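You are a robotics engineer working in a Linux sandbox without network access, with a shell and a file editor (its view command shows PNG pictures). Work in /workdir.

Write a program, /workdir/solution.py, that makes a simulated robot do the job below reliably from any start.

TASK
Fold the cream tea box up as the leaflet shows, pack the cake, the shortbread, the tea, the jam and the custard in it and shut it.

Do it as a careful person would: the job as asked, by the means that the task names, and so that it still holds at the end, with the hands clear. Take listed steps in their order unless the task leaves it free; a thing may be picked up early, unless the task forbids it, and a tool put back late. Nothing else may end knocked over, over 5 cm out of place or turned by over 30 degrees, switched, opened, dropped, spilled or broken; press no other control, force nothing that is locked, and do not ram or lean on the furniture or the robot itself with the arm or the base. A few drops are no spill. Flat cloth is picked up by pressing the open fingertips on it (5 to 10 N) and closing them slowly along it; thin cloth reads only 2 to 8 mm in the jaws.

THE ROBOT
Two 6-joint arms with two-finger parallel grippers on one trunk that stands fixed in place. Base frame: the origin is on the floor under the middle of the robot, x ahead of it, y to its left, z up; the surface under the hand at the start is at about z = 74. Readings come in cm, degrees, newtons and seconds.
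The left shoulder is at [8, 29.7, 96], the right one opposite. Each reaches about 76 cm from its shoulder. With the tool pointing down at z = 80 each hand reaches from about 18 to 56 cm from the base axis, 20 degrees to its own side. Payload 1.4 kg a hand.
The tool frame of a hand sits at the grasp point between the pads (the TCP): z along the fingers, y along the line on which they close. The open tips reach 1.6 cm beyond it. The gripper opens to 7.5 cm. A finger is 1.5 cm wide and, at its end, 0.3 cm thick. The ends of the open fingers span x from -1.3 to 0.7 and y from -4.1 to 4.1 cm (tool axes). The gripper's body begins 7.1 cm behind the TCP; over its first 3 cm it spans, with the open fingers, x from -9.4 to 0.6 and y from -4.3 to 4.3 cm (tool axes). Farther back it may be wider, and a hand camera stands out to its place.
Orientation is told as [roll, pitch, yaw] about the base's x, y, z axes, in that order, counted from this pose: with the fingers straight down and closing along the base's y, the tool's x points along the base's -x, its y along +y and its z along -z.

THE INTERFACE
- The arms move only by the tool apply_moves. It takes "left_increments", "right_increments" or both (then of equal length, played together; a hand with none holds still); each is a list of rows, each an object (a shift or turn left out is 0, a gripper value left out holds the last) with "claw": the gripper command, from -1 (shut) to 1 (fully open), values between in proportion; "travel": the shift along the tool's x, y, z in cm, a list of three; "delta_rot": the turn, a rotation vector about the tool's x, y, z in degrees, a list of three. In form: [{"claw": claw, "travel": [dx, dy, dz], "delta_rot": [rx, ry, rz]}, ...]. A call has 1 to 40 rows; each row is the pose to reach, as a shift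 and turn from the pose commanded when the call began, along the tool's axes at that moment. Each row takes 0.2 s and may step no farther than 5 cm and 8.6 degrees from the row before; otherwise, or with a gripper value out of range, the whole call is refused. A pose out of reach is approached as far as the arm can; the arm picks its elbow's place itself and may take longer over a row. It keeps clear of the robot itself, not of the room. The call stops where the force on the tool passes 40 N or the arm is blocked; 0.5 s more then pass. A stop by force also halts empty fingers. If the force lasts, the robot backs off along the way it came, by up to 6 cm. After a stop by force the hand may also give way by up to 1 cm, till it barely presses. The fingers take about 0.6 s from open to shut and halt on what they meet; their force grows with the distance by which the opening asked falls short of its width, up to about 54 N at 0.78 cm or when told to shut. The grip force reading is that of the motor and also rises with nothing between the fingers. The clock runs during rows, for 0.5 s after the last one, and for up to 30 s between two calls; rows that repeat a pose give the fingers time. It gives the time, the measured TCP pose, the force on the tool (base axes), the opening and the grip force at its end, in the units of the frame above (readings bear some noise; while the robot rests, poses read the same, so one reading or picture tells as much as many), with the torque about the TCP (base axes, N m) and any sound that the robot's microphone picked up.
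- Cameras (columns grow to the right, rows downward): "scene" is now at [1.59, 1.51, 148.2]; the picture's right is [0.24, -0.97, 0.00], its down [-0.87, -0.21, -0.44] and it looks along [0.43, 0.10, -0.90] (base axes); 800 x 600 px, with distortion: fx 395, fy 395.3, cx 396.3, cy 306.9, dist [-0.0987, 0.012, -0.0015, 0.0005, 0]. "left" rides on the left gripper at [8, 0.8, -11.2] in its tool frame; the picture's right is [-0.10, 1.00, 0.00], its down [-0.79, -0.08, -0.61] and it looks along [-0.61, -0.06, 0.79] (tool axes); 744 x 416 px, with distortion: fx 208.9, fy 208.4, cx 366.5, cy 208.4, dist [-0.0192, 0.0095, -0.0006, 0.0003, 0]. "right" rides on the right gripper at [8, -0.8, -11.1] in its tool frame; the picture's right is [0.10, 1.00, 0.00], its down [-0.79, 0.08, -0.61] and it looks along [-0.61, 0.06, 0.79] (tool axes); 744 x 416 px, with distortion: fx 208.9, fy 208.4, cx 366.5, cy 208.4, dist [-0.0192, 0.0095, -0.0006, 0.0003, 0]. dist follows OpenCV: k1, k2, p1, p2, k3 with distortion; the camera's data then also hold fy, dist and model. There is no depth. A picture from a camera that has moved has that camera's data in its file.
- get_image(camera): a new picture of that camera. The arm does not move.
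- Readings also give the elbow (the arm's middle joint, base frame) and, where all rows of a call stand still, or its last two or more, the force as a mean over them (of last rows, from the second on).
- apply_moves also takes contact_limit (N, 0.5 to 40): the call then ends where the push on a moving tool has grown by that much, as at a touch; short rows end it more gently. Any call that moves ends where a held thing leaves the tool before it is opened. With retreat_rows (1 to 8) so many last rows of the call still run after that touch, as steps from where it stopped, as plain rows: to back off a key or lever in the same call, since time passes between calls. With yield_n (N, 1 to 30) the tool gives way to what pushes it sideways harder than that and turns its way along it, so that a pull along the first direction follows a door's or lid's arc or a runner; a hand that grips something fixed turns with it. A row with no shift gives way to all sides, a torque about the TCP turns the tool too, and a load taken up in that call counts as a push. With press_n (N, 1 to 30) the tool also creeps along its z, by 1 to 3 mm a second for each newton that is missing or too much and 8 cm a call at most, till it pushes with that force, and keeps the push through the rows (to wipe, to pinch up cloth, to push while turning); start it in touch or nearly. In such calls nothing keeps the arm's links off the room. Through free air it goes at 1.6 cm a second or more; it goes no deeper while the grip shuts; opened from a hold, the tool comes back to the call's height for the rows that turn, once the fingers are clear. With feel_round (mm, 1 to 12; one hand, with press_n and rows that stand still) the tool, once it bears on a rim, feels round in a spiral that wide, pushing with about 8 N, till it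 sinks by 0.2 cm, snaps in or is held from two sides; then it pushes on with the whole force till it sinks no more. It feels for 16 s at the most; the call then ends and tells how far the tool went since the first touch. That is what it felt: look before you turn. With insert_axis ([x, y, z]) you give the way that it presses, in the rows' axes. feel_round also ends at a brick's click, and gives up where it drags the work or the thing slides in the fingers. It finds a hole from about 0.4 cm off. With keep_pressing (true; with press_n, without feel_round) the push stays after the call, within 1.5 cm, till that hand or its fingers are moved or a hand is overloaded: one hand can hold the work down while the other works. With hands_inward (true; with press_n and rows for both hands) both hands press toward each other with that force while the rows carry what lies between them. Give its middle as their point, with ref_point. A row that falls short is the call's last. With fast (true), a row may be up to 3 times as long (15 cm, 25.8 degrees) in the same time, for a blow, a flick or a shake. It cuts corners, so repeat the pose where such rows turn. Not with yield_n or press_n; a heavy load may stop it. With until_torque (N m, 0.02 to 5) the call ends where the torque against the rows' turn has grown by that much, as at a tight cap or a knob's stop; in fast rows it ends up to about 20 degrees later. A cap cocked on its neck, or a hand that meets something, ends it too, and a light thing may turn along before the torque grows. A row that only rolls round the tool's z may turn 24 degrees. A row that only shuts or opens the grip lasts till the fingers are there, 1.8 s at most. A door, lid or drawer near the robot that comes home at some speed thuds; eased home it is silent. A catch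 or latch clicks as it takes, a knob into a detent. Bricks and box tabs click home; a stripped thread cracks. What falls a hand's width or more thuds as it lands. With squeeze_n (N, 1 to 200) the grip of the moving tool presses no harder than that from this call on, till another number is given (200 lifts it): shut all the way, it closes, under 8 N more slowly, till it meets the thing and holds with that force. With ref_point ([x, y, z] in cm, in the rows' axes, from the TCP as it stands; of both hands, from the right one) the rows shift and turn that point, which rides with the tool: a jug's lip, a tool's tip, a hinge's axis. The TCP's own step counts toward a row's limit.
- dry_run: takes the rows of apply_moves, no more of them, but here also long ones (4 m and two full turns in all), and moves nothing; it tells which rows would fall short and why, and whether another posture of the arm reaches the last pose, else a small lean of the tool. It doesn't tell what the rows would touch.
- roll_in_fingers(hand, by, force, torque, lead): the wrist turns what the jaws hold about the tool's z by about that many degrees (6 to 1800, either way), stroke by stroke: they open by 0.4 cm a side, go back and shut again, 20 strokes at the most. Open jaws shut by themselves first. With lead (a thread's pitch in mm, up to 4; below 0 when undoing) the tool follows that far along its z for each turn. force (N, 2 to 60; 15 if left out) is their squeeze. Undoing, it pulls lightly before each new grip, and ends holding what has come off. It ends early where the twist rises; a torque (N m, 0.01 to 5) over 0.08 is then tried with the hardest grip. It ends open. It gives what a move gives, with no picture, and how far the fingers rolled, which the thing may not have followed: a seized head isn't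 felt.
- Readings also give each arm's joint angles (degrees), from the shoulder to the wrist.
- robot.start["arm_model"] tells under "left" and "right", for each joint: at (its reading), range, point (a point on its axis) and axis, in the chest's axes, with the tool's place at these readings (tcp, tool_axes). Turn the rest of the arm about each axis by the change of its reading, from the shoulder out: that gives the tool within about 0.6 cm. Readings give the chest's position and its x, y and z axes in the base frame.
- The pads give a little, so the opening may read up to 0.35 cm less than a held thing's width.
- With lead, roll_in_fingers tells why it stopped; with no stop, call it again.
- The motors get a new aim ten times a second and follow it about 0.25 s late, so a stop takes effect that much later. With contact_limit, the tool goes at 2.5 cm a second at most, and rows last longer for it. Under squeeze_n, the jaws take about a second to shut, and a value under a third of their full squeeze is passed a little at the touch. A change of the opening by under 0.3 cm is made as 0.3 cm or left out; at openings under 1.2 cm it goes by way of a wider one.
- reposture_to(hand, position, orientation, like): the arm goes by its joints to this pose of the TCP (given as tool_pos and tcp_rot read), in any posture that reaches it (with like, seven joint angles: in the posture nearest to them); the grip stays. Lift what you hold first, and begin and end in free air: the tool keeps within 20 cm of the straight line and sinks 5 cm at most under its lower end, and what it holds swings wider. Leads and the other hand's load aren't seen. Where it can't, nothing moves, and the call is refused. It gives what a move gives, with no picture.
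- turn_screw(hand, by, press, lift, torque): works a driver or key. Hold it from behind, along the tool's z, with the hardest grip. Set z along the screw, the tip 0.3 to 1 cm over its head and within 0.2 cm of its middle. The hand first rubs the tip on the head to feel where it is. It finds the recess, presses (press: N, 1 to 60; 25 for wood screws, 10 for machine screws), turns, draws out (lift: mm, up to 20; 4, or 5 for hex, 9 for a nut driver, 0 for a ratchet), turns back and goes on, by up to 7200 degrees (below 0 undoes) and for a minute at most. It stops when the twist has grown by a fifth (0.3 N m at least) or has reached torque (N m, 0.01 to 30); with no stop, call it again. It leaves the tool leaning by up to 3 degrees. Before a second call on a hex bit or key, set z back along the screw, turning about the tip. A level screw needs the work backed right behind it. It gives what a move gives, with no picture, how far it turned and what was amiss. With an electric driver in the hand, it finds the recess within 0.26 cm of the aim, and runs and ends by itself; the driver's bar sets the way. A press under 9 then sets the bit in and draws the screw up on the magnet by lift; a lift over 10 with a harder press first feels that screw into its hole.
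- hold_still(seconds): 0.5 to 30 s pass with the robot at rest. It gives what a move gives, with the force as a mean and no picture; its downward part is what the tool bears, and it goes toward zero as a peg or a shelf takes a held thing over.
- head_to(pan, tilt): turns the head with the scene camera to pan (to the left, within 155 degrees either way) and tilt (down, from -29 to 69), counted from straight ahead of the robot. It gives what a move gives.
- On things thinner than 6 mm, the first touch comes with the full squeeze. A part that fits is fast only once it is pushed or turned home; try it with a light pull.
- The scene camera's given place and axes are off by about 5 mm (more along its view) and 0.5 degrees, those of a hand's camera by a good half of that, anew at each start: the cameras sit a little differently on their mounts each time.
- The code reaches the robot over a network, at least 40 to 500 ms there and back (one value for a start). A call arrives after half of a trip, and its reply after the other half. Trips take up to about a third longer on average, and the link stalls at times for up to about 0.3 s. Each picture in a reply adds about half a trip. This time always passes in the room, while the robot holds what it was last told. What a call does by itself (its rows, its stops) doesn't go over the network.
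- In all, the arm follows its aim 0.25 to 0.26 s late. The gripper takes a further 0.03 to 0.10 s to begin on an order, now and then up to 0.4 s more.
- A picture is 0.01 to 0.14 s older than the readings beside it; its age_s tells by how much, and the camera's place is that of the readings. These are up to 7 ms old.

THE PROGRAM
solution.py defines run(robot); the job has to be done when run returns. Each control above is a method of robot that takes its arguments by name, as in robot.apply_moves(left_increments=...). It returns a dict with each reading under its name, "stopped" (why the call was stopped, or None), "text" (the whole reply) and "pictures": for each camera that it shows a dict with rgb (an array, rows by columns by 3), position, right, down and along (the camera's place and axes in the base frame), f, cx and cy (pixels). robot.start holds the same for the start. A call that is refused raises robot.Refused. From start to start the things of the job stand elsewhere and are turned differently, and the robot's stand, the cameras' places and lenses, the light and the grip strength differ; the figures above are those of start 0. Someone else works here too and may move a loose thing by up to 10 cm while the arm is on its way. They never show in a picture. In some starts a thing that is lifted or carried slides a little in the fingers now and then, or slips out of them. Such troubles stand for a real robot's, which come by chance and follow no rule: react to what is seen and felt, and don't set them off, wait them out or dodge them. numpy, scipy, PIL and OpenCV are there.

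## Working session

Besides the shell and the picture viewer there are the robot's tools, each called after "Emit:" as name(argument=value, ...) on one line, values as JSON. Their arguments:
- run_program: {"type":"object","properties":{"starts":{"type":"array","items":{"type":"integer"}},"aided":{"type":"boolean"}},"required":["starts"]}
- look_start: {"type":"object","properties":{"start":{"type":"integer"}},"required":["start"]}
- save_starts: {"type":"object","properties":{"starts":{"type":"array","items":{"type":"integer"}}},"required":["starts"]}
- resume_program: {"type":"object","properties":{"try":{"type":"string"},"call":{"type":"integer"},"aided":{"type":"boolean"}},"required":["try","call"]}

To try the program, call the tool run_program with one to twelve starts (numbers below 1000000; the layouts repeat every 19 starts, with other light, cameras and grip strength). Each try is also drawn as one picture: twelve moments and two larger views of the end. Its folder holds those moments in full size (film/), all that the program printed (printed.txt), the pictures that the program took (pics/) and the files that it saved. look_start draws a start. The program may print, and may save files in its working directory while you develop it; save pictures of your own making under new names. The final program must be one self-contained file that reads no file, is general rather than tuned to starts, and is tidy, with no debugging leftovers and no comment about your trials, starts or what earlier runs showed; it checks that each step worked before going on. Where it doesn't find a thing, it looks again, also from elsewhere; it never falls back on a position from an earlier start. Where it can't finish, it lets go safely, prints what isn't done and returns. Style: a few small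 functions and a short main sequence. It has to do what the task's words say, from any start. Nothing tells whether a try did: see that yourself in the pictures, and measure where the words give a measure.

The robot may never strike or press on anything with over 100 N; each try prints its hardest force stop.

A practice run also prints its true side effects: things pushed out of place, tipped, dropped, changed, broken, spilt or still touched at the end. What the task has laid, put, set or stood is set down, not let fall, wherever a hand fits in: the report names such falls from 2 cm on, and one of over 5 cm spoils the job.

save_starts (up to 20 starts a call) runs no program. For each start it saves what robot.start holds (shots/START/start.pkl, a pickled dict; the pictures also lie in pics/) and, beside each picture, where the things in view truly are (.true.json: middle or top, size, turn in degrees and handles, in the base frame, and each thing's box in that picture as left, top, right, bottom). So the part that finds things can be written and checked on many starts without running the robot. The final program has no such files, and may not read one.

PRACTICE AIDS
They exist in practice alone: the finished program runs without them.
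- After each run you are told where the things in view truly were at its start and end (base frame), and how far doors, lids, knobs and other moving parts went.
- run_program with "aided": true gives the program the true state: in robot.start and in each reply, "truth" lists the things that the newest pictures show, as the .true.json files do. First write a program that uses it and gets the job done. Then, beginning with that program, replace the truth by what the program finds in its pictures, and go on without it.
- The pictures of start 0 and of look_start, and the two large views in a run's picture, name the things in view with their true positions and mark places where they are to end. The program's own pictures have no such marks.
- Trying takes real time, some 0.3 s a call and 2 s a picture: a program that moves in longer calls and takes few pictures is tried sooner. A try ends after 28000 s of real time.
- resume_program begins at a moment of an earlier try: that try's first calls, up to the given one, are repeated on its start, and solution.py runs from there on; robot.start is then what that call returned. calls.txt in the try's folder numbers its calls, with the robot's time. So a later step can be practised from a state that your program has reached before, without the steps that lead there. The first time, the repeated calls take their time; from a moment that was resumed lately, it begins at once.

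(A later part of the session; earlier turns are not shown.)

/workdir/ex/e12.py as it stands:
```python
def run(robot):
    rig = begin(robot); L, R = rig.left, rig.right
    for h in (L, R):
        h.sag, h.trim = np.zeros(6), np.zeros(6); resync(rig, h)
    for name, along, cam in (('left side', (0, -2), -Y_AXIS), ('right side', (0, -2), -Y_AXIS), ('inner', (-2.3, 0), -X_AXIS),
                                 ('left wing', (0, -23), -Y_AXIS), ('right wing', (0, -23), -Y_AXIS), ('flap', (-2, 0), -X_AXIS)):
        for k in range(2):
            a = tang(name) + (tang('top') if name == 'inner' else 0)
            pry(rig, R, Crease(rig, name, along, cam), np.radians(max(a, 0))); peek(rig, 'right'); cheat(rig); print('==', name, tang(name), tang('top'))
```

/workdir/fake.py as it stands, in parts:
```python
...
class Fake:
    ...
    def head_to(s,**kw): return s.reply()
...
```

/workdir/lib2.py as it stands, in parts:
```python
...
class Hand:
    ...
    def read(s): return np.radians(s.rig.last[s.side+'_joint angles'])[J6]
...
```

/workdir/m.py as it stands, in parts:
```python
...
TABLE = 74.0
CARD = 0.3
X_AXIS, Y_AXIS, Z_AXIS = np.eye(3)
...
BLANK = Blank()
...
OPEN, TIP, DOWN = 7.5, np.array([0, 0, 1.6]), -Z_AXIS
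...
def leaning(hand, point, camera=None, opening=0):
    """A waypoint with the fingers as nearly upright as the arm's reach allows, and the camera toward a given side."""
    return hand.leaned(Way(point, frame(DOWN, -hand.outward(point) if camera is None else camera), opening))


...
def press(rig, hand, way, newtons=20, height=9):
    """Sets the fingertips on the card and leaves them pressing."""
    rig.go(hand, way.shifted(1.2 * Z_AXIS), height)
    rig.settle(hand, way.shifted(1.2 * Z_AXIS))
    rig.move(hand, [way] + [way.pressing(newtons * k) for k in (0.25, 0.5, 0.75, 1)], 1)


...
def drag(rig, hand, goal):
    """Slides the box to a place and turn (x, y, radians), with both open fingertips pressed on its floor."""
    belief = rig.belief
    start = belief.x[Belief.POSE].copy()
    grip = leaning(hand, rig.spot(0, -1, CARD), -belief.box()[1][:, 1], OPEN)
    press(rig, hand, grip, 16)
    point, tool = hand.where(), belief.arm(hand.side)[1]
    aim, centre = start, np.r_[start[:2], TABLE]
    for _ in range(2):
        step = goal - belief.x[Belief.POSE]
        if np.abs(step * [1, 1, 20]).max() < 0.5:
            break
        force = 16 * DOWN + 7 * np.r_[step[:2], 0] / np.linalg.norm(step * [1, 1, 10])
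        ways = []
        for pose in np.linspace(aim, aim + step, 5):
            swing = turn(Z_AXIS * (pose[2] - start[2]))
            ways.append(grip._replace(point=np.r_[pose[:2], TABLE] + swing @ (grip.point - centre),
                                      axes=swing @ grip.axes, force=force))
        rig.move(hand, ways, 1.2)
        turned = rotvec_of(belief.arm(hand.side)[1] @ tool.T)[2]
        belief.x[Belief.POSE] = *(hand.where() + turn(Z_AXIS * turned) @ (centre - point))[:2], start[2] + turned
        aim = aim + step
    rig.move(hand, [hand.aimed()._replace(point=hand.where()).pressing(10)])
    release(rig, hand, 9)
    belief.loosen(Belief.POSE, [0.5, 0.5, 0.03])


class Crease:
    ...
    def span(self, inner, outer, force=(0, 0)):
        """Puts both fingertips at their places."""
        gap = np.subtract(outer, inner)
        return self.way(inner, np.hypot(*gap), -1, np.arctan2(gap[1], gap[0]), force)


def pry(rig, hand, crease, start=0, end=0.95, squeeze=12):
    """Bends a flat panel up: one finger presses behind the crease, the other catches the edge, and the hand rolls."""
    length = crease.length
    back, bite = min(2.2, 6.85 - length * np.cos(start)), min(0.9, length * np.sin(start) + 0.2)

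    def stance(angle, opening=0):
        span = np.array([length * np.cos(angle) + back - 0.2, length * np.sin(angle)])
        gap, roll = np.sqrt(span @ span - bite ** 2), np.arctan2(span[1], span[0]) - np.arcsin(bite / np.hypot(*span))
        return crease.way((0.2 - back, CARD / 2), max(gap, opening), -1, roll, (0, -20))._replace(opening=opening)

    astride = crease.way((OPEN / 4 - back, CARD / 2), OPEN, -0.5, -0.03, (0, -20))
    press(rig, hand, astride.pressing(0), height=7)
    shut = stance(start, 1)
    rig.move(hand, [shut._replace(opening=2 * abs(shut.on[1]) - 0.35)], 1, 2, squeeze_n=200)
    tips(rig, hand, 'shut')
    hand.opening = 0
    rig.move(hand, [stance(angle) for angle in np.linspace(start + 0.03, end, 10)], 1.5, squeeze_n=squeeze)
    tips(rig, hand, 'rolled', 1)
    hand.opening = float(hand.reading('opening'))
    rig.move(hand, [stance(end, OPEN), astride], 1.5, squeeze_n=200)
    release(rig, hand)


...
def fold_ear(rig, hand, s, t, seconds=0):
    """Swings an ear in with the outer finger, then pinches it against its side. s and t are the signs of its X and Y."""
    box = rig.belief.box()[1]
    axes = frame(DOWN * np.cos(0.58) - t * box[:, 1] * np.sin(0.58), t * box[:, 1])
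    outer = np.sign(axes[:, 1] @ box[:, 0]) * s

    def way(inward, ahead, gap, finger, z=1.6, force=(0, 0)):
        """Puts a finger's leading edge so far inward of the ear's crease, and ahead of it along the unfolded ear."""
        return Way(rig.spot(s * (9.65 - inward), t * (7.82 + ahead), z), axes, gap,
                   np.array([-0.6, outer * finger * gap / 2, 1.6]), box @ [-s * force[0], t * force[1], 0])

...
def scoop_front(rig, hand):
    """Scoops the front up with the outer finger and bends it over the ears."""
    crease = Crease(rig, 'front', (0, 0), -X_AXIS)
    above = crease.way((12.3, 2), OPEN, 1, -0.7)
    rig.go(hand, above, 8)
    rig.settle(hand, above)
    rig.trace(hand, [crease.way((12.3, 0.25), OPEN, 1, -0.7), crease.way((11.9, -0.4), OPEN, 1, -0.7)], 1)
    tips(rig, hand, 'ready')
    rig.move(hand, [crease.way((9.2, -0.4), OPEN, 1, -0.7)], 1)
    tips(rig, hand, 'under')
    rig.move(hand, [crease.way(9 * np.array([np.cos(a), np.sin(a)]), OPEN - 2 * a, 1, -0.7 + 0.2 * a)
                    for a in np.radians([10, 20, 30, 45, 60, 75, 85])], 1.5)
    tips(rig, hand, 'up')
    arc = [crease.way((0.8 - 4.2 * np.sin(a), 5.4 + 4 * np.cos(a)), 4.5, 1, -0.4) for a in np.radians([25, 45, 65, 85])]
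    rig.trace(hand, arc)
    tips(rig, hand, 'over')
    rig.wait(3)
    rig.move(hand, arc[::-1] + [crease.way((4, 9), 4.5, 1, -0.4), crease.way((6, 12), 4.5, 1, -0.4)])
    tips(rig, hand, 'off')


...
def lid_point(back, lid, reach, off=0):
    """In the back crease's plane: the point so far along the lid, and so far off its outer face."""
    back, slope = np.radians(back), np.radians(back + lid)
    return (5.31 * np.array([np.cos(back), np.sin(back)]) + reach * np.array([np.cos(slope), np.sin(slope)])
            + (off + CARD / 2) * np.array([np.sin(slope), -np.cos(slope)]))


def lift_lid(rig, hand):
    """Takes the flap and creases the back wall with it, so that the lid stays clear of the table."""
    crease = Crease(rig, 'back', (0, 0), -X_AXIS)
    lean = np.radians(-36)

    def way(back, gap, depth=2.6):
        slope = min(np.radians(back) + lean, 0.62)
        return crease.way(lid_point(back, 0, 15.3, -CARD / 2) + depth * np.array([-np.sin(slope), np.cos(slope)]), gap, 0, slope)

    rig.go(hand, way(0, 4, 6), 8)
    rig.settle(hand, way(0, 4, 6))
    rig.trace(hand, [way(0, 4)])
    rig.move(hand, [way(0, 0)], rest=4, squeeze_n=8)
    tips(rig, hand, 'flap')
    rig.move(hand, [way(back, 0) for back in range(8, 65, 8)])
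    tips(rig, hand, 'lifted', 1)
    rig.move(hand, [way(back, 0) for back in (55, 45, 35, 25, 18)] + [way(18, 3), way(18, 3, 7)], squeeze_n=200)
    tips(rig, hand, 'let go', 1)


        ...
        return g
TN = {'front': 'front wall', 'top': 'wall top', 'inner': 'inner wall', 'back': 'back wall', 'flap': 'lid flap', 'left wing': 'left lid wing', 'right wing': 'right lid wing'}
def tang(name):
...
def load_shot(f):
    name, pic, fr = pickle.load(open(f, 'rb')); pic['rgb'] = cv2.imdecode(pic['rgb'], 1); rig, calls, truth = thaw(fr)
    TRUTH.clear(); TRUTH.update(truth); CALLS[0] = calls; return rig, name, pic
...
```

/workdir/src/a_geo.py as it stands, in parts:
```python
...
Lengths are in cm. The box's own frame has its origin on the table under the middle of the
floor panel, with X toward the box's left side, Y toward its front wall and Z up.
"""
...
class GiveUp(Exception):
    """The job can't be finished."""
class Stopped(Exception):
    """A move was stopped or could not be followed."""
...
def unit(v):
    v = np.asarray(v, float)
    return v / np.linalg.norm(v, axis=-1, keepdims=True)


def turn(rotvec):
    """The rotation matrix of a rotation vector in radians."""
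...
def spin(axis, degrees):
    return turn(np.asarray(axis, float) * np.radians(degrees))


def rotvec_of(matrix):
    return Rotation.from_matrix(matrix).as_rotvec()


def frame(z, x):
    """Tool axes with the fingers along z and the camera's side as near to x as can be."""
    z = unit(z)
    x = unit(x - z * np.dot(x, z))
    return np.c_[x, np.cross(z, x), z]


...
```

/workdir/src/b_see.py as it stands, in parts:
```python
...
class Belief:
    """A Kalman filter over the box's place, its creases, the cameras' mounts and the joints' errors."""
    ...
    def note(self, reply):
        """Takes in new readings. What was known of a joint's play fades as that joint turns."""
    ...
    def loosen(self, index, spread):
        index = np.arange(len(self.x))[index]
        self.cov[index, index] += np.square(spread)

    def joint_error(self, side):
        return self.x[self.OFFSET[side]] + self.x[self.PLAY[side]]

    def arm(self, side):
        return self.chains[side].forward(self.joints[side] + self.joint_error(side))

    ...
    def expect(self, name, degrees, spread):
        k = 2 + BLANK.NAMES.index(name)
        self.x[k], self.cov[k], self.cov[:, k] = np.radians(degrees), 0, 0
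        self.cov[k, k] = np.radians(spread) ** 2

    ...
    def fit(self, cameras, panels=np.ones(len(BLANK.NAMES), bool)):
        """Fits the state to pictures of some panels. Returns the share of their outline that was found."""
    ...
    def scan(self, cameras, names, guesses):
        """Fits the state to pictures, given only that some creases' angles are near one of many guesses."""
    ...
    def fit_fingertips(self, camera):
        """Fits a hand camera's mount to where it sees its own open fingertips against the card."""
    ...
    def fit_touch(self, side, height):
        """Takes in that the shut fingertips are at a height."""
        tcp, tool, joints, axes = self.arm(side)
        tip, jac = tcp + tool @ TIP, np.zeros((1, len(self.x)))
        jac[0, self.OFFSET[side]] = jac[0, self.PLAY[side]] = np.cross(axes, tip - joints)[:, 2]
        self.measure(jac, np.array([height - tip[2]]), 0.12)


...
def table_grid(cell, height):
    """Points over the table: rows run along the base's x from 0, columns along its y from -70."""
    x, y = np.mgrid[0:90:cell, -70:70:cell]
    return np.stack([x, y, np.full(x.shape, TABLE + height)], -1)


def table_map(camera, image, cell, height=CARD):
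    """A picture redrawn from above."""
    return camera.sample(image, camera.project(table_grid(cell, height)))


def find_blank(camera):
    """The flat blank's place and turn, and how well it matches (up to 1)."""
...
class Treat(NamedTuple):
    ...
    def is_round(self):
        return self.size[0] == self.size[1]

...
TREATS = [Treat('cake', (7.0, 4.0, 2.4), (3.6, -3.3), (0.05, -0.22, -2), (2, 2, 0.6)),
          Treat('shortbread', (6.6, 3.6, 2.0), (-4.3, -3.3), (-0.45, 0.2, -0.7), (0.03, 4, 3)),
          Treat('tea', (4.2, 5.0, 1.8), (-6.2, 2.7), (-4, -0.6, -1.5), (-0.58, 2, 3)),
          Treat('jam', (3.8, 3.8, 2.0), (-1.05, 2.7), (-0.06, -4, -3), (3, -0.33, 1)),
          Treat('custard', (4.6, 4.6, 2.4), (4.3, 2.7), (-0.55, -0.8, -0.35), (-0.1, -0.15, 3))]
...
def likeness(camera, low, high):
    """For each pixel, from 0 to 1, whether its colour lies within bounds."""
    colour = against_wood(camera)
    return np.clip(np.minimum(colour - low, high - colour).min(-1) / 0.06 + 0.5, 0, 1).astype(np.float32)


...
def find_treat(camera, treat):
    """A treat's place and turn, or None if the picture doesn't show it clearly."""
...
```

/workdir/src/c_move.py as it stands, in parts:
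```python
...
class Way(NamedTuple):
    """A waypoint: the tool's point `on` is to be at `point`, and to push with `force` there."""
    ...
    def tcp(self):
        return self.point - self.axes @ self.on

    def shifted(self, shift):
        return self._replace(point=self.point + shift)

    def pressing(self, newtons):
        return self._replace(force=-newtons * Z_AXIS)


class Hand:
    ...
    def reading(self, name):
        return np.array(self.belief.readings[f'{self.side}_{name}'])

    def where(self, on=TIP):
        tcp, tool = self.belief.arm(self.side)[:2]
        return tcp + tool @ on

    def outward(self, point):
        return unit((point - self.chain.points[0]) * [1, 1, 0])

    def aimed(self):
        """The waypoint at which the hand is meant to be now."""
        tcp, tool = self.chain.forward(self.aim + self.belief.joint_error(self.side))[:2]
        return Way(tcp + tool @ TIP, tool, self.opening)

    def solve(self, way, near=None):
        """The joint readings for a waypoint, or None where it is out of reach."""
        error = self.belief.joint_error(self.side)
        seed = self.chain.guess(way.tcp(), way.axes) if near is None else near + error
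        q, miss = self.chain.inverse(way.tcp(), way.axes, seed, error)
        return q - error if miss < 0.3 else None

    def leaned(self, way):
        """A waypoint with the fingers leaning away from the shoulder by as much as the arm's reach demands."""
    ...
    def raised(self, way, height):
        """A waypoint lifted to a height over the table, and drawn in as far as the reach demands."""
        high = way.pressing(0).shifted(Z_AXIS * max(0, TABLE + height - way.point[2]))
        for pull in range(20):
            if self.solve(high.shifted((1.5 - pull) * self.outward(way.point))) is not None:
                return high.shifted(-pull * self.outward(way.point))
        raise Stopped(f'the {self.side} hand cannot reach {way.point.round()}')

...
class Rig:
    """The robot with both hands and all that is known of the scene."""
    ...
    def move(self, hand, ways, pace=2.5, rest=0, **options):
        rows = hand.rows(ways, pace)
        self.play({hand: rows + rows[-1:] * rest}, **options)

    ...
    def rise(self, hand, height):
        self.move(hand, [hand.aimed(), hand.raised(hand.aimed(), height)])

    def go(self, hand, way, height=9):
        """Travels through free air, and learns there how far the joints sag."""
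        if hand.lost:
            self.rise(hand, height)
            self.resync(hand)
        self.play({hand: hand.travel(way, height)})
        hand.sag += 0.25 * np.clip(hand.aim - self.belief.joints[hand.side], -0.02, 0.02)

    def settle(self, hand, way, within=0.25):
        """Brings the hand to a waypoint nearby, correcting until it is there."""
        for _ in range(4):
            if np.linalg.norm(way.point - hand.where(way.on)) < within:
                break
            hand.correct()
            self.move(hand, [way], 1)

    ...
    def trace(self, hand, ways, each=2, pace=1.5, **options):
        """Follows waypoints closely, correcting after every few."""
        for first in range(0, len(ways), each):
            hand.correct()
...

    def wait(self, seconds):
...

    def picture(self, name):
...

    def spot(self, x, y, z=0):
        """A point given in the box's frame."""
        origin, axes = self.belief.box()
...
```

```bash
cd /workdir; cat > src/d_prep.py <<'E'


# ---------------------------------------------------------------- looking and getting ready

PARK = {'left': Way(np.array([25, 45, 98]), frame(DOWN, -X_AXIS)),
        'right': Way(np.array([22, -48, 98]), frame(DOWN, -X_AXIS))}
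FOLDING_PLACE, PACKING_PLACE = np.array([37, -11, 0]), np.array([37, -1, 0])


def park(rig, *hands):
    for hand in hands:
        rig.go(hand, PARK[hand.side]._replace(opening=hand.opening), 18)


def leaning(hand, point, camera=None, opening=0):
    """A waypoint with the fingers as nearly upright as the arm's reach allows, and the camera toward a given side."""
    return hand.leaned(Way(point, frame(DOWN, -hand.outward(point) if camera is None else camera), opening))


def let_go(rig):
    """Opens any pinch and lifts both hands off the work."""
    for hand in rig.hands:
        try:
            hand.opening = float(hand.reading('opening'))
            way = hand.aimed()._replace(opening=min(hand.opening + 1.5, OPEN))
            rig.move(hand, [way, hand.raised(way, 12)], 1.5, squeeze_n=200)
        except Stopped as why:
            print(f'The {hand.side} hand was held up on its way out: {why}')


def persist(rig, task, act, check, tries=5):
    """Acts until a check finds the task done."""
    for _ in range(tries):
        try:
            act()
        except Stopped as why:
            print(f'Stopped while trying to {task}: {why}')
            let_go(rig)
        if check():
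            return
    raise GiveUp(f'could not {task}')


def look(rig, hand, names=(), guesses=()):
    """Measures the box anew with the head's and a hand's camera. The named creases may have moved far."""
    belief = rig.belief
    belief.loosen(Belief.POSE, [0.5, 0.5, 0.025])
    belief.loosen(Belief.ANGLES, np.where(np.abs(belief.x[Belief.ANGLES]) > 0.1, 0.05, 0.01))
    cameras = [rig.picture('scene'), rig.picture(hand.side)]
    return belief.scan(cameras, names, guesses) if names else (belief.fit(cameras), 0)


def find_box(rig):
    """Finds the flat blank with the head camera, turning the head if need be."""
    park(rig, *rig.hands)
    for pan, tilt in ((3, 62), (-15, 62), (3, 50), (20, 62)):
        rig.note(rig.robot.head_to(pan=pan, tilt=tilt))
        camera = rig.picture('scene')
        pose, match = find_blank(camera)
        if match > 0.3:
            rig.belief.relocate(pose)
            if rig.belief.fit([camera]) > 0.4:
                return
    raise GiveUp('could not find the box')


def calibrate(rig, hand, views):
    """Learns an arm's errors from pictures of the flat blank. A view is an offset from the box and a heading."""
    for *offset, heading in views:
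        point = rig.spot(0, 0) + offset
        rig.go(hand, leaning(hand, point, spin(Z_AXIS, heading) @ -hand.outward(point), OPEN), offset[2])
        camera = rig.picture(hand.side)
        rig.belief.fit([camera])
        rig.belief.fit_fingertips(camera)


def press(rig, hand, way, newtons, height=9):
    """Sets the fingertips on the card and leaves them pressing."""
    rig.reach(hand, way.shifted(1.2 * Z_AXIS), height)
    rig.move(hand, [way] + [way.pressing(newtons * k) for k in (0.25, 0.5, 0.75, 1)], 1, 2)


def feel(rig, hand, x, y):
    """Learns how high the fingertips truly are by touching the flat blank."""
    press(rig, hand, leaning(hand, rig.spot(x, y, CARD)), 10, 5)
    rig.belief.fit_touch(hand.side, TABLE + CARD - 0.12)
    rig.rise(hand, 5)


def drag(rig, hand, goal):
    """Slides the box to a place and turn (x, y, radians), with both open fingertips pressed on its floor."""
    belief = rig.belief
    start = belief.x[Belief.POSE].copy()
    grip = leaning(hand, rig.spot(0, -1, CARD), -belief.box()[1][:, 1], OPEN)
    press(rig, hand, grip, 16)
    point, tool = hand.where(), belief.arm(hand.side)[1]
    aim, centre = start, np.r_[start[:2], TABLE]
    for _ in range(2):
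        step = goal - belief.x[Belief.POSE]
        if np.abs(step * [1, 1, 20]).max() < 0.5:
            break
        force = 16 * DOWN + 7 * np.r_[step[:2], 0] / np.linalg.norm(step * [1, 1, 10])
        ways = []
        for pose in np.linspace(aim, aim + step, 5):
            swing = turn(Z_AXIS * (pose[2] - start[2]))
            ways.append(grip._replace(point=np.r_[pose[:2], TABLE] + swing @ (grip.point - centre),
                                      axes=swing @ grip.axes, force=force))
        rig.move(hand, ways, 1.2)
        turned = rotvec_of(belief.arm(hand.side)[1] @ tool.T)[2]
        belief.x[Belief.POSE] = *(hand.where() + turn(Z_AXIS * turned) @ (centre - point))[:2], start[2] + turned
        aim = aim + step
    rig.move(hand, [hand.aimed()._replace(point=hand.where()).pressing(10)])
    rig.rise(hand, 9)
    belief.loosen(Belief.POSE, [0.7, 0.7, 0.05])


def slide_box(rig, goal):
    """Brings the box to where both hands can work on it."""
    def there():
        return np.abs((rig.belief.x[Belief.POSE] - goal) * [1, 0.7, 17]).max() < 0.9

    if not there():
        park(rig, rig.left)
        persist(rig, 'slide the box into place', lambda: drag(rig, rig.right, goal),
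                lambda: look(rig, rig.right) and there())


# ---------------------------------------------------------------- moving treats

GRASP_HEIGHT = 0.5
CLEAR_OF_BOX, UPRIGHT_REACH = 16, 46
HAND_POINTS = np.vstack([part + k * (np.roll(part, shift, 0) - part)
                         for part in hand_shape(OPEN) for shift in (1, 2, 4) for k in (0, 0.33, 0.67)])


def seek(rig, treat, camera=None):
    """Finds a treat with the head camera, else with the left hand's from above several places."""
    hand = rig.left
    if camera is None:
        park(rig, hand)
    pose = find_treat(camera or rig.picture('scene'), treat)
    for place in ((30, 28), (44, 28), (44, 12), (30, 12), (36, -2)):
        if pose is None:
            rig.go(hand, leaning(hand, np.r_[place, TABLE + 18], None, OPEN), 18)
            pose = find_treat(rig.picture(hand.side), treat)
    if pose is None:
        raise GiveUp(f'could not find the {treat.name}')
    rig.treats[treat] = pose


def room_for(rig, way, treat):
    """How far the open hand at a waypoint stays from the table and from the other treats."""
    points = HAND_POINTS @ way.axes.T + way.tcp() - TABLE * Z_AXIS
    room = [points[HAND_POINTS[:, 2] < 0, 2].min() - 0.5]
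    for other, pose in rig.treats.items():
        if other != treat:
            local = (points - [*pose[:2], 0]) @ turn(Z_AXIS * pose[2])
            room.append(np.linalg.norm(np.maximum(np.abs(local) - np.multiply(other.size, [0.5, 0.5, 1]), 0), axis=1).min())
    return min(room)


def grasp(rig, hand, treat):
    """The most upright and least crowded waypoint at which the open fingers straddle a treat."""
    pose, choices = rig.treats[treat], []
    point = np.r_[pose[:2], TABLE + GRASP_HEIGHT]
    out = hand.outward(point)
    for heading in range(0, 360, 15 if treat.is_round() else 180):
        along, across = (turn(Z_AXIS * pose[2]) @ spin(Z_AXIS, heading)).T[:2]
        if along @ out > -0.35:
            for pitch, roll in itertools.product(np.radians(range(0, 48, 3)), np.radians(range(0, 21, 3))):
                fingers = DOWN + np.tan(pitch) * along + np.tan(roll) * across * np.sign(across @ out)
                way = Way(point + 0.8 * (pitch + 2 * roll) * Z_AXIS, frame(fingers, -along), OPEN)
                crowding = max(0, 1.5 - room_for(rig, way, treat))
                choices.append((pitch + 2.5 * roll + crowding - 0.1 * along @ out, way))
    for _, way in sorted(choices, key=lambda choice: choice[0]):
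        if hand.solve(way.shifted(1.5 * out)) is not None:
            return way
    raise Stopped(f'the {treat.name} is out of reach')


def holds(hand, treat):
    return abs(hand.reading('opening') - treat.size[1]) < 0.7


def pick(rig, hand, treat):
    """Looks at a treat from just above and closes on it. Returns the waypoint that it hangs from."""
    for _ in range(4):
        expected = rig.treats[treat]
        rig.reach(hand, grasp(rig, hand, treat).shifted(3.8 * Z_AXIS), 8)
        seen = find_treat(rig.picture(hand.side), treat)
        if seen is None:
            seek(rig, treat)
            continue
        rig.treats[treat] = seen
        if np.linalg.norm((seen - expected)[:2]) < 2.5:
            way = grasp(rig, hand, treat)
            rig.trace(hand, [way.shifted(k * Z_AXIS) for k in (3, 1.5, 0)], 1)
            hand.opening = 0
            rig.move(hand, [way._replace(opening=0)], rest=8, squeeze_n=3.5)
            along = unit(way.axes[:, 0] * [1, 1, 0])
            offset = along * (along @ (way.point - hand.where())) - (hand.where()[2] - TABLE) * Z_AXIS
            return way._replace(opening=0, on=TIP + way.axes.T @ offset)
    raise Stopped(f'the {treat.name} is not where it was seen')


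def put(rig, hand, treat, way, height):
    """Carries a treat over at a height and sets it down. False if it got away before that."""
    for step in (lambda: rig.rise(hand, height), lambda: rig.reach(hand, way.shifted((height - 1) * Z_AXIS), height),
                 lambda: rig.trace(hand, [way.shifted(k * Z_AXIS) for k in (2.5, 0.8, -0.1)], 1)):
        step()
        if not holds(hand, treat):
            return False
    hand.opening = float(hand.reading('opening'))
    way = way._replace(opening=hand.opening + 0.9)
    rig.move(hand, [way], rest=3)
    rig.move(hand, [way.shifted(3 * Z_AXIS), hand.raised(way, height)], 1.5, squeeze_n=200)
    return True


def table_room(camera):
    """For each cell of a 1 cm grid, how far it lies inside the table's edge."""
    wood = table_map(camera, likeness(camera, (-0.1, -0.18, -1), (0.12, 0.25, 1)), 1, 0) > 0.5
    wood = cv2.morphologyEx(wood.astype(np.uint8), cv2.MORPH_OPEN, np.ones((3, 3)))
    table = max(cv2.findContours(wood, cv2.RETR_EXTERNAL, cv2.CHAIN_APPROX_SIMPLE)[0], key=cv2.contourArea)
    return cv2.distanceTransform(cv2.fillConvexPoly(0 * wood, cv2.convexHull(table), 1), cv2.DIST_L2, 5)


def is_handy(rig, places, margin=0):
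    """Whether treats at these places are clear of the work on the box, and in reach of the upright left hand."""
    reach = np.linalg.norm(places - rig.left.chain.points[0, :2], axis=-1)
    return (places[..., 1] > CLEAR_OF_BOX + margin) & (reach < UPRIGHT_REACH - margin)


def free_place(rig, treat, room):
    """A handy place on the table, well apart from the other treats."""
    places = table_grid(1, 0)[..., :2]
    places = places[(room > 4.5) & (places[..., 0] > 25) & is_handy(rig, places, 1.5)]
    others = np.array([pose[:2] for other, pose in rig.treats.items() if other != treat])
    apart = np.linalg.norm(places[:, None] - others, axis=2).min(1)
    return places[np.argmax(20 * np.minimum(apart, 9) + places[:, 0] - np.abs(places[:, 1] - 30))]


def set_aside(rig, treat, room):
    hand = rig.left
    way = pick(rig, hand, treat)
    place = np.r_[free_place(rig, treat, room), TABLE]
    swing = spin(Z_AXIS, np.degrees(np.angle(complex(*hand.outward(place)[:2]) / complex(*hand.outward(way.point)[:2]))))
    if abs(way.axes[2, 2]) > 0.97:
        swing = frame(DOWN, -X_AXIS) @ frame(DOWN, way.axes[:, 0]).T
    put(rig, hand, treat, way._replace(point=place, axes=swing @ way.axes), 4.5)


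def clear_the_way(rig):
    """Finds the treats, and sets aside those that are in the way of the work or too far off to be packed."""
    park(rig, rig.left)
    camera = rig.picture('scene')
    for treat in TREATS:
        seek(rig, treat, camera)
    room, shoulder = table_room(camera), rig.left.chain.points[0, :2]
    for treat in sorted(TREATS, key=lambda treat: np.linalg.norm(rig.treats[treat][:2] - shoulder)):
        if not is_handy(rig, rig.treats[treat][:2]):
            persist(rig, f'set the {treat.name} aside', lambda: set_aside(rig, treat, room),
                    lambda: seek(rig, treat) or is_handy(rig, rig.treats[treat][:2]))


def get_ready(rig):
    """Finds the blank, learns the arms' errors, makes room and slides the blank to where both hands reach it."""
    find_box(rig)
    calibrate(rig, rig.right, [(0, -6, 12, 0), (0, -10, 6, 60), (0, -12, 6, -60), (0, 0, 5, 0)])
    park(rig, rig.right)
    calibrate(rig, rig.left, [(0, 18, 12, 0), (-2, 16, 6, 60), (0, 14, 6, -50)])
    clear_the_way(rig)
    slide_box(rig, FOLDING_PLACE)
    calibrate(rig, rig.right, [(6, -4, 4, 0), (-3, 4, 4, 70), (2, -14, 5, 70), (-3, -22, 5, -70)])
    for x, y in ((0, -20), (0, -3)):
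        feel(rig, rig.right, x, y)
    park(rig, rig.right)
    calibrate(rig, rig.left, [(5, 12, 5, -70), (-4, 8, 5, 70), (-4, 4, 4, 0)])
    feel(rig, rig.left, 0, 11)
    look(rig, rig.left)
E
python3 - <<'E'
s=open('/workdir/src/b_see.py').read()
s=s.replace('''    def joint_error(self''','''    def relocate(self, pose):
        self.x[self.POSE], self.cov[self.POSE], self.cov[:, self.POSE] = pose, 0, 0
        self.loosen(self.POSE, [1.2, 1.2, 0.04])

    def joint_error(self''')
open('/workdir/src/b_see.py','w').write(s)
E
cat > src/e_fold.py <<'E'


# ---------------------------------------------------------------- folding

def hold(rig, hand, x, y, roll, newtons=20):
    """Pins the card to the table, unless the hand is doing that there already."""
    point, axes = rig.spot(x, y, CARD), rig.belief.box()[1]
    if not hand.torque.any() or np.linalg.norm((hand.where() - point)[:2]) > 1:
        way = leaning(hand, point, -axes[:, 0])
        press(rig, hand, way._replace(axes=spin(axes[:, 0], roll) @ way.axes), newtons)


class Crease:
    """A level crease of a panel, with waypoints in the plane across it: out from the crease, and up."""

    def __init__(self, rig, name, along=0):
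        _, point, out, outline = BLANK.PANELS[name]
        axes, lengthwise = rig.belief.box()[1], np.abs([out[1], out[0], 0])
        self.length = ((np.array(outline) - point) @ out).max() - 0.3 * (name == 'inner')
        self.origin = rig.spot(*point, CARD / 2) + along * axes @ lengthwise
        self.out, self.camera = axes @ [*out, 0], -axes @ lengthwise
        self.outer = np.sign(frame(DOWN, self.camera)[:, 1] @ self.out)

    def way(self, place, gap, finger, roll=0, force=(0, 0)):
        """Puts a fingertip (1 the outer, -1 the inner) at a place, with the hand rolled inward by so many radians."""
        axes = frame(self.out * np.sin(roll) + DOWN * np.cos(roll), self.camera)
        return Way(self.origin + place[0] * self.out + place[1] * Z_AXIS, axes, gap,
                   np.array([0, self.outer * finger * gap / 2, 1.6]), force[0] * self.out + force[1] * Z_AXIS)

    def span(self, inner, outer, force=(0, 0)):
        """Puts both fingertips at their places."""
        gap = np.subtract(outer, inner)
        return self.way(inner, np.hypot(*gap), -1, np.arctan2(gap[1], gap[0]), force)


def polar(radius, degrees):
    return radius * np.array([np.cos(np.radians(degrees)), np.sin(np.radians(degrees))])


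def pry(rig, hand, crease, start):
    """Bends a flat panel up: one finger presses behind the crease, the other catches the edge, and the hand rolls."""
    edge = polar(crease.length, start)
    back, bite = min(2.2, 6.85 - edge[0]), min(0.9, edge[1] + 0.2)

    def stance(degrees, opening=0):
        span = polar(crease.length, degrees) + [back - 0.2, 0]
        gap, roll = np.sqrt(span @ span - bite ** 2), np.arctan2(span[1], span[0]) - np.arcsin(bite / np.hypot(*span))
        return crease.way((0.2 - back, CARD / 2), max(gap, opening), -1, roll, (0, -20))._replace(opening=opening)

    astride, pinch = crease.way((OPEN / 4 - back, CARD / 2), OPEN, -0.5, -0.03), stance(start)
    press(rig, hand, astride, 20, 7)
    rig.move(hand, [pinch._replace(opening=2 * abs(pinch.on[1]) - 0.35)], 1, 2, squeeze_n=200)
    hand.opening = 0
    rig.move(hand, [stance(degrees) for degrees in np.linspace(start + 2, 54, 10)], 1.5, squeeze_n=12)
    hand.opening = float(hand.reading('opening'))
    rig.move(hand, [stance(54, OPEN), astride.pressing(20)], 1.5, squeeze_n=200)
    rig.rise(hand, 8)


def crease_over(rig, hand, crease, start, end, seconds):
    """Pushes a raised panel over with the outer finger, first by its edge, then by its face, and holds it there."""
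    edge, radius = polar(crease.length, start), crease.length - 1.4
    low = np.clip(edge[1] - 1.8, 0.2, radius)

    def face(degrees, off=0.2, push=4):
        return crease.way(polar(radius, degrees) + polar(off, degrees - 90), 3, 1, force=polar(push, degrees + 90))

    rig.reach(hand, crease.way(edge + [1.2, 1], OPEN, 1), 7)
    rig.trace(hand, [crease.way((edge[0] + 1.2, low), OPEN, 1)])
    ways = [crease.way((edge[0], low), OPEN, 1, force=(push, 0)) for push in (0, -4)]
    for degrees in np.arange(start + 8, 75, 8):
        out, up = polar(crease.length, degrees)
        ways.append(crease.way((out, min(low + up - edge[1], radius)), 5, 1, force=(-4, 2)))
    rig.move(hand, ways, 0.7)
    rig.trace(hand, [face(degrees, push=3) for degrees in (90, 100, min(end, 110))], 1)
    rig.trace(hand, [face(degrees) for degrees in np.linspace(122, end, 6) if end > 122])
    rig.wait(seconds)
    rig.move(hand, [face(degrees, 0.4, 0) for degrees in np.linspace(end, 92, 5)]
             + [crease.way((1.5, up), 3, 1) for up in (radius + 1, 8)])


def fold_panel(rig, name, along, holder, end, seconds, need):
    """Creases a flat panel with the right hand till it stays up at an angle, while the left one holds the card."""
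    def act():
        hold(rig, rig.left, *holder)
        crease, angle = Crease(rig, name, along), max(rig.belief.angle(name), 0)
        if angle < 11:
            pry(rig, rig.right, crease, angle)
        else:
            crease_over(rig, rig.right, crease, max(angle, 15), end, seconds)

    persist(rig, f'fold the {name}', act,
            lambda: look(rig, rig.right, [name], range(0, 115, 4)) and rig.belief.angle(name) > need, 8)


def swing_ear(rig, hand, s, t, end):
    """Swings an ear in with the outer finger, then pinches it against its side. s and t are the signs of its X and Y."""
    box = rig.belief.box()[1]
    axes = frame(DOWN * np.cos(0.58) - t * box[:, 1] * np.sin(0.58), t * box[:, 1])
    outer = np.sign(axes[:, 1] @ box[:, 0]) * s

    def way(inward, ahead, gap, finger, z=1.6, force=(0, 0)):
        """Puts a finger's leading edge so far inward of the ear's crease, and ahead of it along the unfolded ear."""
        return Way(rig.spot(s * (9.65 - inward), t * (7.82 + ahead), z), axes, gap,
                   np.array([-0.6, outer * finger * gap / 2, 1.6]), box @ [-s * force[0], t * force[1], 0])

    def arc(degrees, radius, finger):
        ahead, inward = polar(radius, degrees) + polar(1, degrees - 90) * [0.5, 0.15]
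        gap = 4 if finger > 0 else inward + np.interp(degrees, (120, 135), (3.3, 0.25))
        return way(inward, ahead, gap, finger, force=polar(1, -degrees))

    rig.reach(hand, way(-2.6, 4.7, 5, 1, 6.5), 8)
    rig.trace(hand, [way(-2.6, 4.7, 5, 1)])
    rig.trace(hand, [arc(degrees, 4.7, 1) for degrees in (0, 15, 30, 45, 60, 75, 90, 100, 110)], 3)
    rig.move(hand, [arc(75, 4.7, 1), arc(50, 4.9, 1), way(3, 6, 4, 1), way(1.8, 6, 5.1, -1)])
    for group in ((40, 70, 90), (105, 120), (135, (135 + end) / 2, end)):
        rig.trace(hand, [arc(degrees, np.interp(degrees, (70, 135), (2.8, 4.2)), -1) for degrees in group], 3)
    rig.wait(2)
    rig.move(hand, [arc(degrees, 4.2, -1).pressing(0) for degrees in (145, 130, 110, 90, 65)] + [way(3.8, 3.5, 7, -1, 8)])


def fold_ears(rig, hand, helper, holder, end):
    """Folds in the two ears at the front or the back end."""
    for s, side in ((1, 'left'), (-1, 'right')):
        name = f'{side} {end} ear'

        def act():
            hold(rig, helper, *holder)
            swing_ear(rig, hand, s, 1 if end == 'front' else -1, 155)

        persist(rig, f'fold the {name}', act,
                lambda: look(rig, hand, [name], range(-10, 125, 5)) and rig.belief.angle(name) > 65)


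def scoop_front(rig, hand):
    """Scoops the front up with the outer finger and bends it over the ears."""
    crease = Crease(rig, 'front')
    rig.reach(hand, crease.way((12.3, 2), OPEN, 1, -0.7), 8)
    rig.trace(hand, [crease.way(place, OPEN, 1, -0.7) for place in ((12.3, 0.25), (11.9, -0.4))], 1)
    rig.move(hand, [crease.way((9.2, -0.4), OPEN, 1, -0.7)], 1)
    rig.move(hand, [crease.way(polar(9, degrees), OPEN - degrees / 29, 1, degrees / 290 - 0.7)
                    for degrees in (10, 20, 30, 45, 60, 75, 85)], 1.5)
    arc = [crease.way(polar(4.1, degrees) + [0.8, 5.4], 4.5, 1, -0.4) for degrees in (115, 135, 155, 175)]
    rig.trace(hand, arc)
    rig.wait(3)
    rig.move(hand, arc[::-1] + [crease.way(place, 4.5, 1, -0.4) for place in ((4, 9), (6, 12))])


def roll_front(rig, hand):
    """Rolls the inner wall over the ears with the inner finger, and pinches it till its tabs are over their slots."""
    crease, belief = Crease(rig, 'front'), rig.belief

    def way(front, curl, off=0.2, gap=6, radius=4.0):
        place = (polar(5.31, front) + polar(0.67, front + min(0.7 * curl, 85))
                 + polar(radius, front + curl) + polar(off, front + curl - 90))
        return crease.way(place, gap or np.interp(curl, (110, 145), (1.2, 0.4)) - place[0], -1)

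    start = np.array([belief.angle('front'), belief.angle('top') + belief.angle('inner')])
    over = np.array([max(start[0], 84), max(start[1] + 10, 100)])
    rig.reach(hand, way(*start, 2.5).shifted(Z_AXIS), 12)
    rig.trace(hand, [way(*angles) for angles in np.linspace(start, over, 6)], 1)
    rig.trace(hand, [way(88, curl, gap=None) for curl in np.linspace(over[1] + 10, 155, 4)], 1, squeeze_n=10)
    hand.opening = 0
    for height, squeeze in ((0.9, 8), (0.7, 14), (0.7, 22)):
        rig.move(hand, [crease.way((-0.35, height), 0, 0)], 1, 6, squeeze_n=squeeze)
    hand.opening = float(hand.reading('opening'))
    rig.move(hand, [crease.way((-0.35, up), 4, 0) for up in (0.9, 8)], 1.5, squeeze_n=200)


def seat_tabs(rig, hand):
    """Presses the front wall's top down, so that the tabs go right home."""
    way = leaning(hand, rig.spot(0, 7.7, 5.6), -rig.belief.box()[1][:, 1], 1.5)
    rig.reach(hand, way.shifted(1.2 * Z_AXIS))
    for newtons in (3, 12, 20, 26):
        rig.move(hand, [way.pressing(newtons)], 1, 3)
    rig.rise(hand, 12)


FRONT = ['front', 'top', 'inner']
FRONT_SHAPES = [(0, top, 0) for top in range(0, 40, 4)] + [
    (front, min(0.7 * curl, 88), curl - min(0.7 * curl, 88)) for front in range(20, 91, 10) for curl in range(30, 181, 15)]


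def fold_front(rig, holder):
    """Raises the front wall and rolls it over the ears till its tabs click."""
    belief, clicks = rig.belief, rig.clicks

    def act():
        if belief.angle('top') + belief.angle('inner') > 160:
            park(rig, rig.left)
            return seat_tabs(rig, rig.right)
        hold(rig, rig.right, *holder)
        (scoop_front if belief.angle('front') < 30 else roll_front)(rig, rig.left)

    def check():
        look(rig, rig.left if rig.right.torque.any() else rig.right, FRONT, FRONT_SHAPES)
        return not rig.right.torque.any() and rig.clicks > clicks and belief.angle('front') > 80

    persist(rig, 'lock the front wall', act, check, 9)
    for name in FRONT + ['left side', 'right side', 'left front ear', 'right front ear']:
        belief.expect(name, 90, 0.5)


def lift_front_edge(rig, holder):
    """Pries the front's free edge off the table, so that a finger will get under it."""
    def act():
        hold(rig, rig.right, *holder)
        pry(rig, rig.left, Crease(rig, 'inner', -2.3), max(rig.belief.angle('top'), 0))

    persist(rig, 'lift the front edge', act,
            lambda: look(rig, rig.left, ['top'], range(0, 40, 3)) and rig.belief.angle('top') > 9)


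def fold_tray(rig):
    """The leaflet's steps 2 to 5: sides up, ears in, front wall up and rolled over."""
    at_front, at_back = (-2.5, 11, -20), (-2.5, -6.8, 30)
    for name in ('left side', 'right side'):
        fold_panel(rig, name, -4.5, at_front, 160, 30, 72)
    fold_ears(rig, rig.right, rig.left, at_front, 'back')
    clear_the_way(rig)
    lift_front_edge(rig, at_back)
    fold_ears(rig, rig.left, rig.right, at_back, 'front')
    fold_front(rig, at_back)


def lid_point(back, lid, reach, off=0):
    """In the back crease's plane: the point so far along the lid, and so far off its outer face."""
    return polar(5.31, back) + polar(reach, back + lid) + polar(off + CARD / 2, back + lid - 90)


def lift_lid(rig, hand):
    """Takes the flap and creases the back wall with it, so that the lid stays clear of the table."""
    hold(rig, rig.left, -2.5, 0, -20)
    crease = Crease(rig, 'back')

    def way(back, gap, depth=2.6):
        slope = min(back - 36, 35)
        return crease.way(lid_point(back, 0, 15.3, -CARD / 2) + polar(depth, slope + 90), gap, 0, np.radians(slope))

    start = max(rig.belief.angle('back'), 0)
    rig.reach(hand, way(start, 4, 6), 8)
    rig.trace(hand, [way(start, 4)])
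    rig.move(hand, [way(start, 0)], rest=4, squeeze_n=8)
    rig.move(hand, [way(back, 0) for back in np.linspace(start, 64, 9)])
    rig.move(hand, [way(back, 0) for back in (55, 45, 35, 25, 18)] + [way(18, 3), way(18, 3, 7)], squeeze_n=200)


def crease_lid(rig):
    """Creases the flap, the wings and the back wall while the lid can still be pressed on the table."""
    clear_the_way(rig)
    slide_box(rig, PACKING_PLACE)
    fold_panel(rig, 'flap', -2, (-2.5, -4.5, -25), 110, 0, 40)
    for name in ('left wing', 'right wing'):
        fold_panel(rig, name, -24.3, (-2.1, -9.3, -22, 28), 172, 15, 87)
    persist(rig, 'raise the back wall', lambda: lift_lid(rig, rig.right),
            lambda: look(rig, rig.right, ['back'], range(0, 40, 2)) and rig.belief.angle('back') > 11)
E
cat > src/f_pack.py <<'E'


# ---------------------------------------------------------------- packing and shutting

def pack_treat(rig, treat):
    hand = rig.left
    way = pick(rig, hand, treat)
    swing = frame(DOWN, -rig.belief.box()[1][:, 0]) @ frame(DOWN, way.axes[:, 0]).T
    if put(rig, hand, treat, way._replace(point=rig.spot(*treat.berth, CARD), axes=swing @ way.axes), 7.5):
        del rig.treats[treat]


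def pack(rig):
    slide_box(rig, PACKING_PLACE)
    park(rig, rig.right)
    clear_the_way(rig)
    look(rig, rig.left)
    for treat in TREATS:
        persist(rig, f'pack the {treat.name}', lambda: pack_treat(rig, treat),
                lambda: treat not in rig.treats or seek(rig, treat))
    look(rig, rig.left)


def swing_lid(rig, hand, helper):
    """Scoops the lid up and over till its wings catch behind the ears. The other hand keeps the box from sliding."""
    front, back = Crease(rig, 'front'), Crease(rig, 'back')

    def way(wall, lid, off=0.3):
        roll = np.interp(wall + lid, (40, 100, 160), (-0.9, -0.7, -0.65))
        return back.way(lid_point(wall, lid, np.interp(wall + lid, (40, 100), (12, 7.5)), off), 0, 0, roll)

    rig.go(helper, front.way((2.5, 3.5), 0, 0, -0.7), 9)
    rig.settle(helper, front.way((0.6, 3.5), 0, 0, -0.7))
    rig.go(hand, back.way((23.5, 1.2), 0, 0, -0.9), 16)
    rig.move(hand, [back.way((18.5, 1.2), 0, 0, -0.9), way(15, 0, 3), way(30, 3, 2.5), way(45, 5, 1.2),
                    way(60, 8), way(75, 11), way(88, 15)])
    rig.trace(hand, [way(89, 30), way(89, 45)])
    rig.trace(hand, [way(89, 56), way(89, 64), way(89, 68, 0.1)], 1)


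def tuck_flap(rig, hand, helper):
    """Cups the lid's corner, bends the flap in behind the front wall and presses the lid home."""
    front, back = Crease(rig, 'front'), Crease(rig, 'back')

    def cup(lid, flap, off=0, newtons=0):
        corner = lid_point(89, lid, 15.3, -CARD / 2) * [-1, 1] - [16.3, 0]
        top = corner + polar(-2, 91 - lid) + polar(CARD / 2 + off, 181 - lid)
        face = corner + polar(2.7, 91 - lid - flap) + polar(CARD / 2 + off, 181 - lid - flap)
        return front.span(top, face, (-newtons, 0))

    rig.move(hand, [front.way((5, 4), 0, 0, -0.7), front.way((6, 12), 2, 0, -0.5), cup(64, 55, 2)])
    rig.settle(hand, cup(68, 55, 1.5))
    rig.trace(hand, [cup(69, 55)], 1, 1)
    rig.move(helper, [helper.aimed().shifted(1.5 * Z_AXIS), back.way((2.5, 7), 0, 0, -0.5), back.way((1.5, 4), 0, 0, -0.5)])
    rig.settle(helper, back.way((1.5, 4), 0, 0, -0.5))
    rig.trace(helper, [back.way((-0.3, 4.2), 0, 0, -0.5, (-2, 0))], 1, 1)
    rig.trace(hand, [cup(*angles, newtons=2) for angles in
                     ((68, 75), (68, 95), (68, 108), (68, 118), (75, 116), (81, 112))], 1, 1)
    rig.trace(hand, [front.span(top, face, (0, -2)) for top, face in
                     (((-3.8, 7.0), (-1.4, 5.5)), ((-3.9, 6.2), (-0.7, 5.5)), ((-3.9, 5.7), (1.0, 5.5)),
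                      ((-3.5, 5.3), (1.4, 4.6)))], 1, 1)
    rig.rise(hand, 12)
    rig.move(helper, [back.way((3, 8), 0, 0, -0.5)])


LID = ['back', 'lid']
LID_SHAPES = [(back, lid) for back in range(20, 91, 10) for lid in range(0, 91, 10)]


def shut(rig):
    """The leaflet's steps 6 to 8: back wall up, wings and flap in, lid shut."""
    def act():
        swing_lid(rig, rig.right, rig.left)
        tuck_flap(rig, rig.left, rig.right)

    def check():
        park(rig, rig.right)
        look(rig, rig.left, LID, LID_SHAPES)
        return rig.belief.angle('back') + rig.belief.angle('lid') > 174

    persist(rig, 'shut the lid', act, check, 4)
E
cat > src/g_main.py <<'E'


# ---------------------------------------------------------------- the job

def run(robot):
    rig = Rig(robot)
    steps = [get_ready, fold_tray, crease_lid, pack, shut]
    try:
        while steps:
            steps[0](rig)
            steps.pop(0)
        park(rig, *rig.hands)
        print('The box is folded, packed and shut.')
    except (GiveUp, Stopped, robot.Refused) as why:
        let_go(rig)
        print(f'Gave up: {why}. Not done:', ', '.join(step.__name__.replace('_', ' ') for step in steps))
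E
```

```text
(no output)
```

```bash
cd /workdir; ls runs/062_start3/pics | head -20; ls runs/062_start3/pics | wc -l; ls runs/061_start9/pics | tail -8; du -sh runs; df -h . | tail -1; python3 -c "
from m import *
r,n,p=load_shot('runs/062_start3/shot_0007_right.pkl');import glob
for f in sorted(glob.glob('runs/062_start3/pics/*right.png'))[:4]:
    a=np.array(Image.open(f));print(f,a.shape,np.abs(a[...,:3].astype(int)-p['rgb']).max())
print(p.keys())"
```

```text
000_left.json
000_left.png
000_right.json
000_right.png
000_scene.json
000_scene.png
006_scene.json
006_scene.png
008_right.json
008_right.png
011_right.json
011_right.png
013_right.json
013_right.png
016_right.json
016_right.png
028_left.json
028_left.png
031_left.json
031_left.png
32
546_right.json
546_right.png
548_scene.json
548_scene.png
550_scene.json
550_scene.png
552_scene.json
552_scene.png
601M	runs
/dev/vda        252G  2.1G   80G   3% /
runs/062_start3/pics/000_right.png (416, 744, 3) 200
runs/062_start3/pics/008_right.png (416, 744, 3) 0
runs/062_start3/pics/011_right.png (416, 744, 3) 192
runs/062_start3/pics/013_right.png (416, 744, 3) 189
dict_keys(['position', 'right', 'down', 'along', 'f', 'cx', 'cy', 'fy', 'dist', 'model', 'age_s', 'rgb'])
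```

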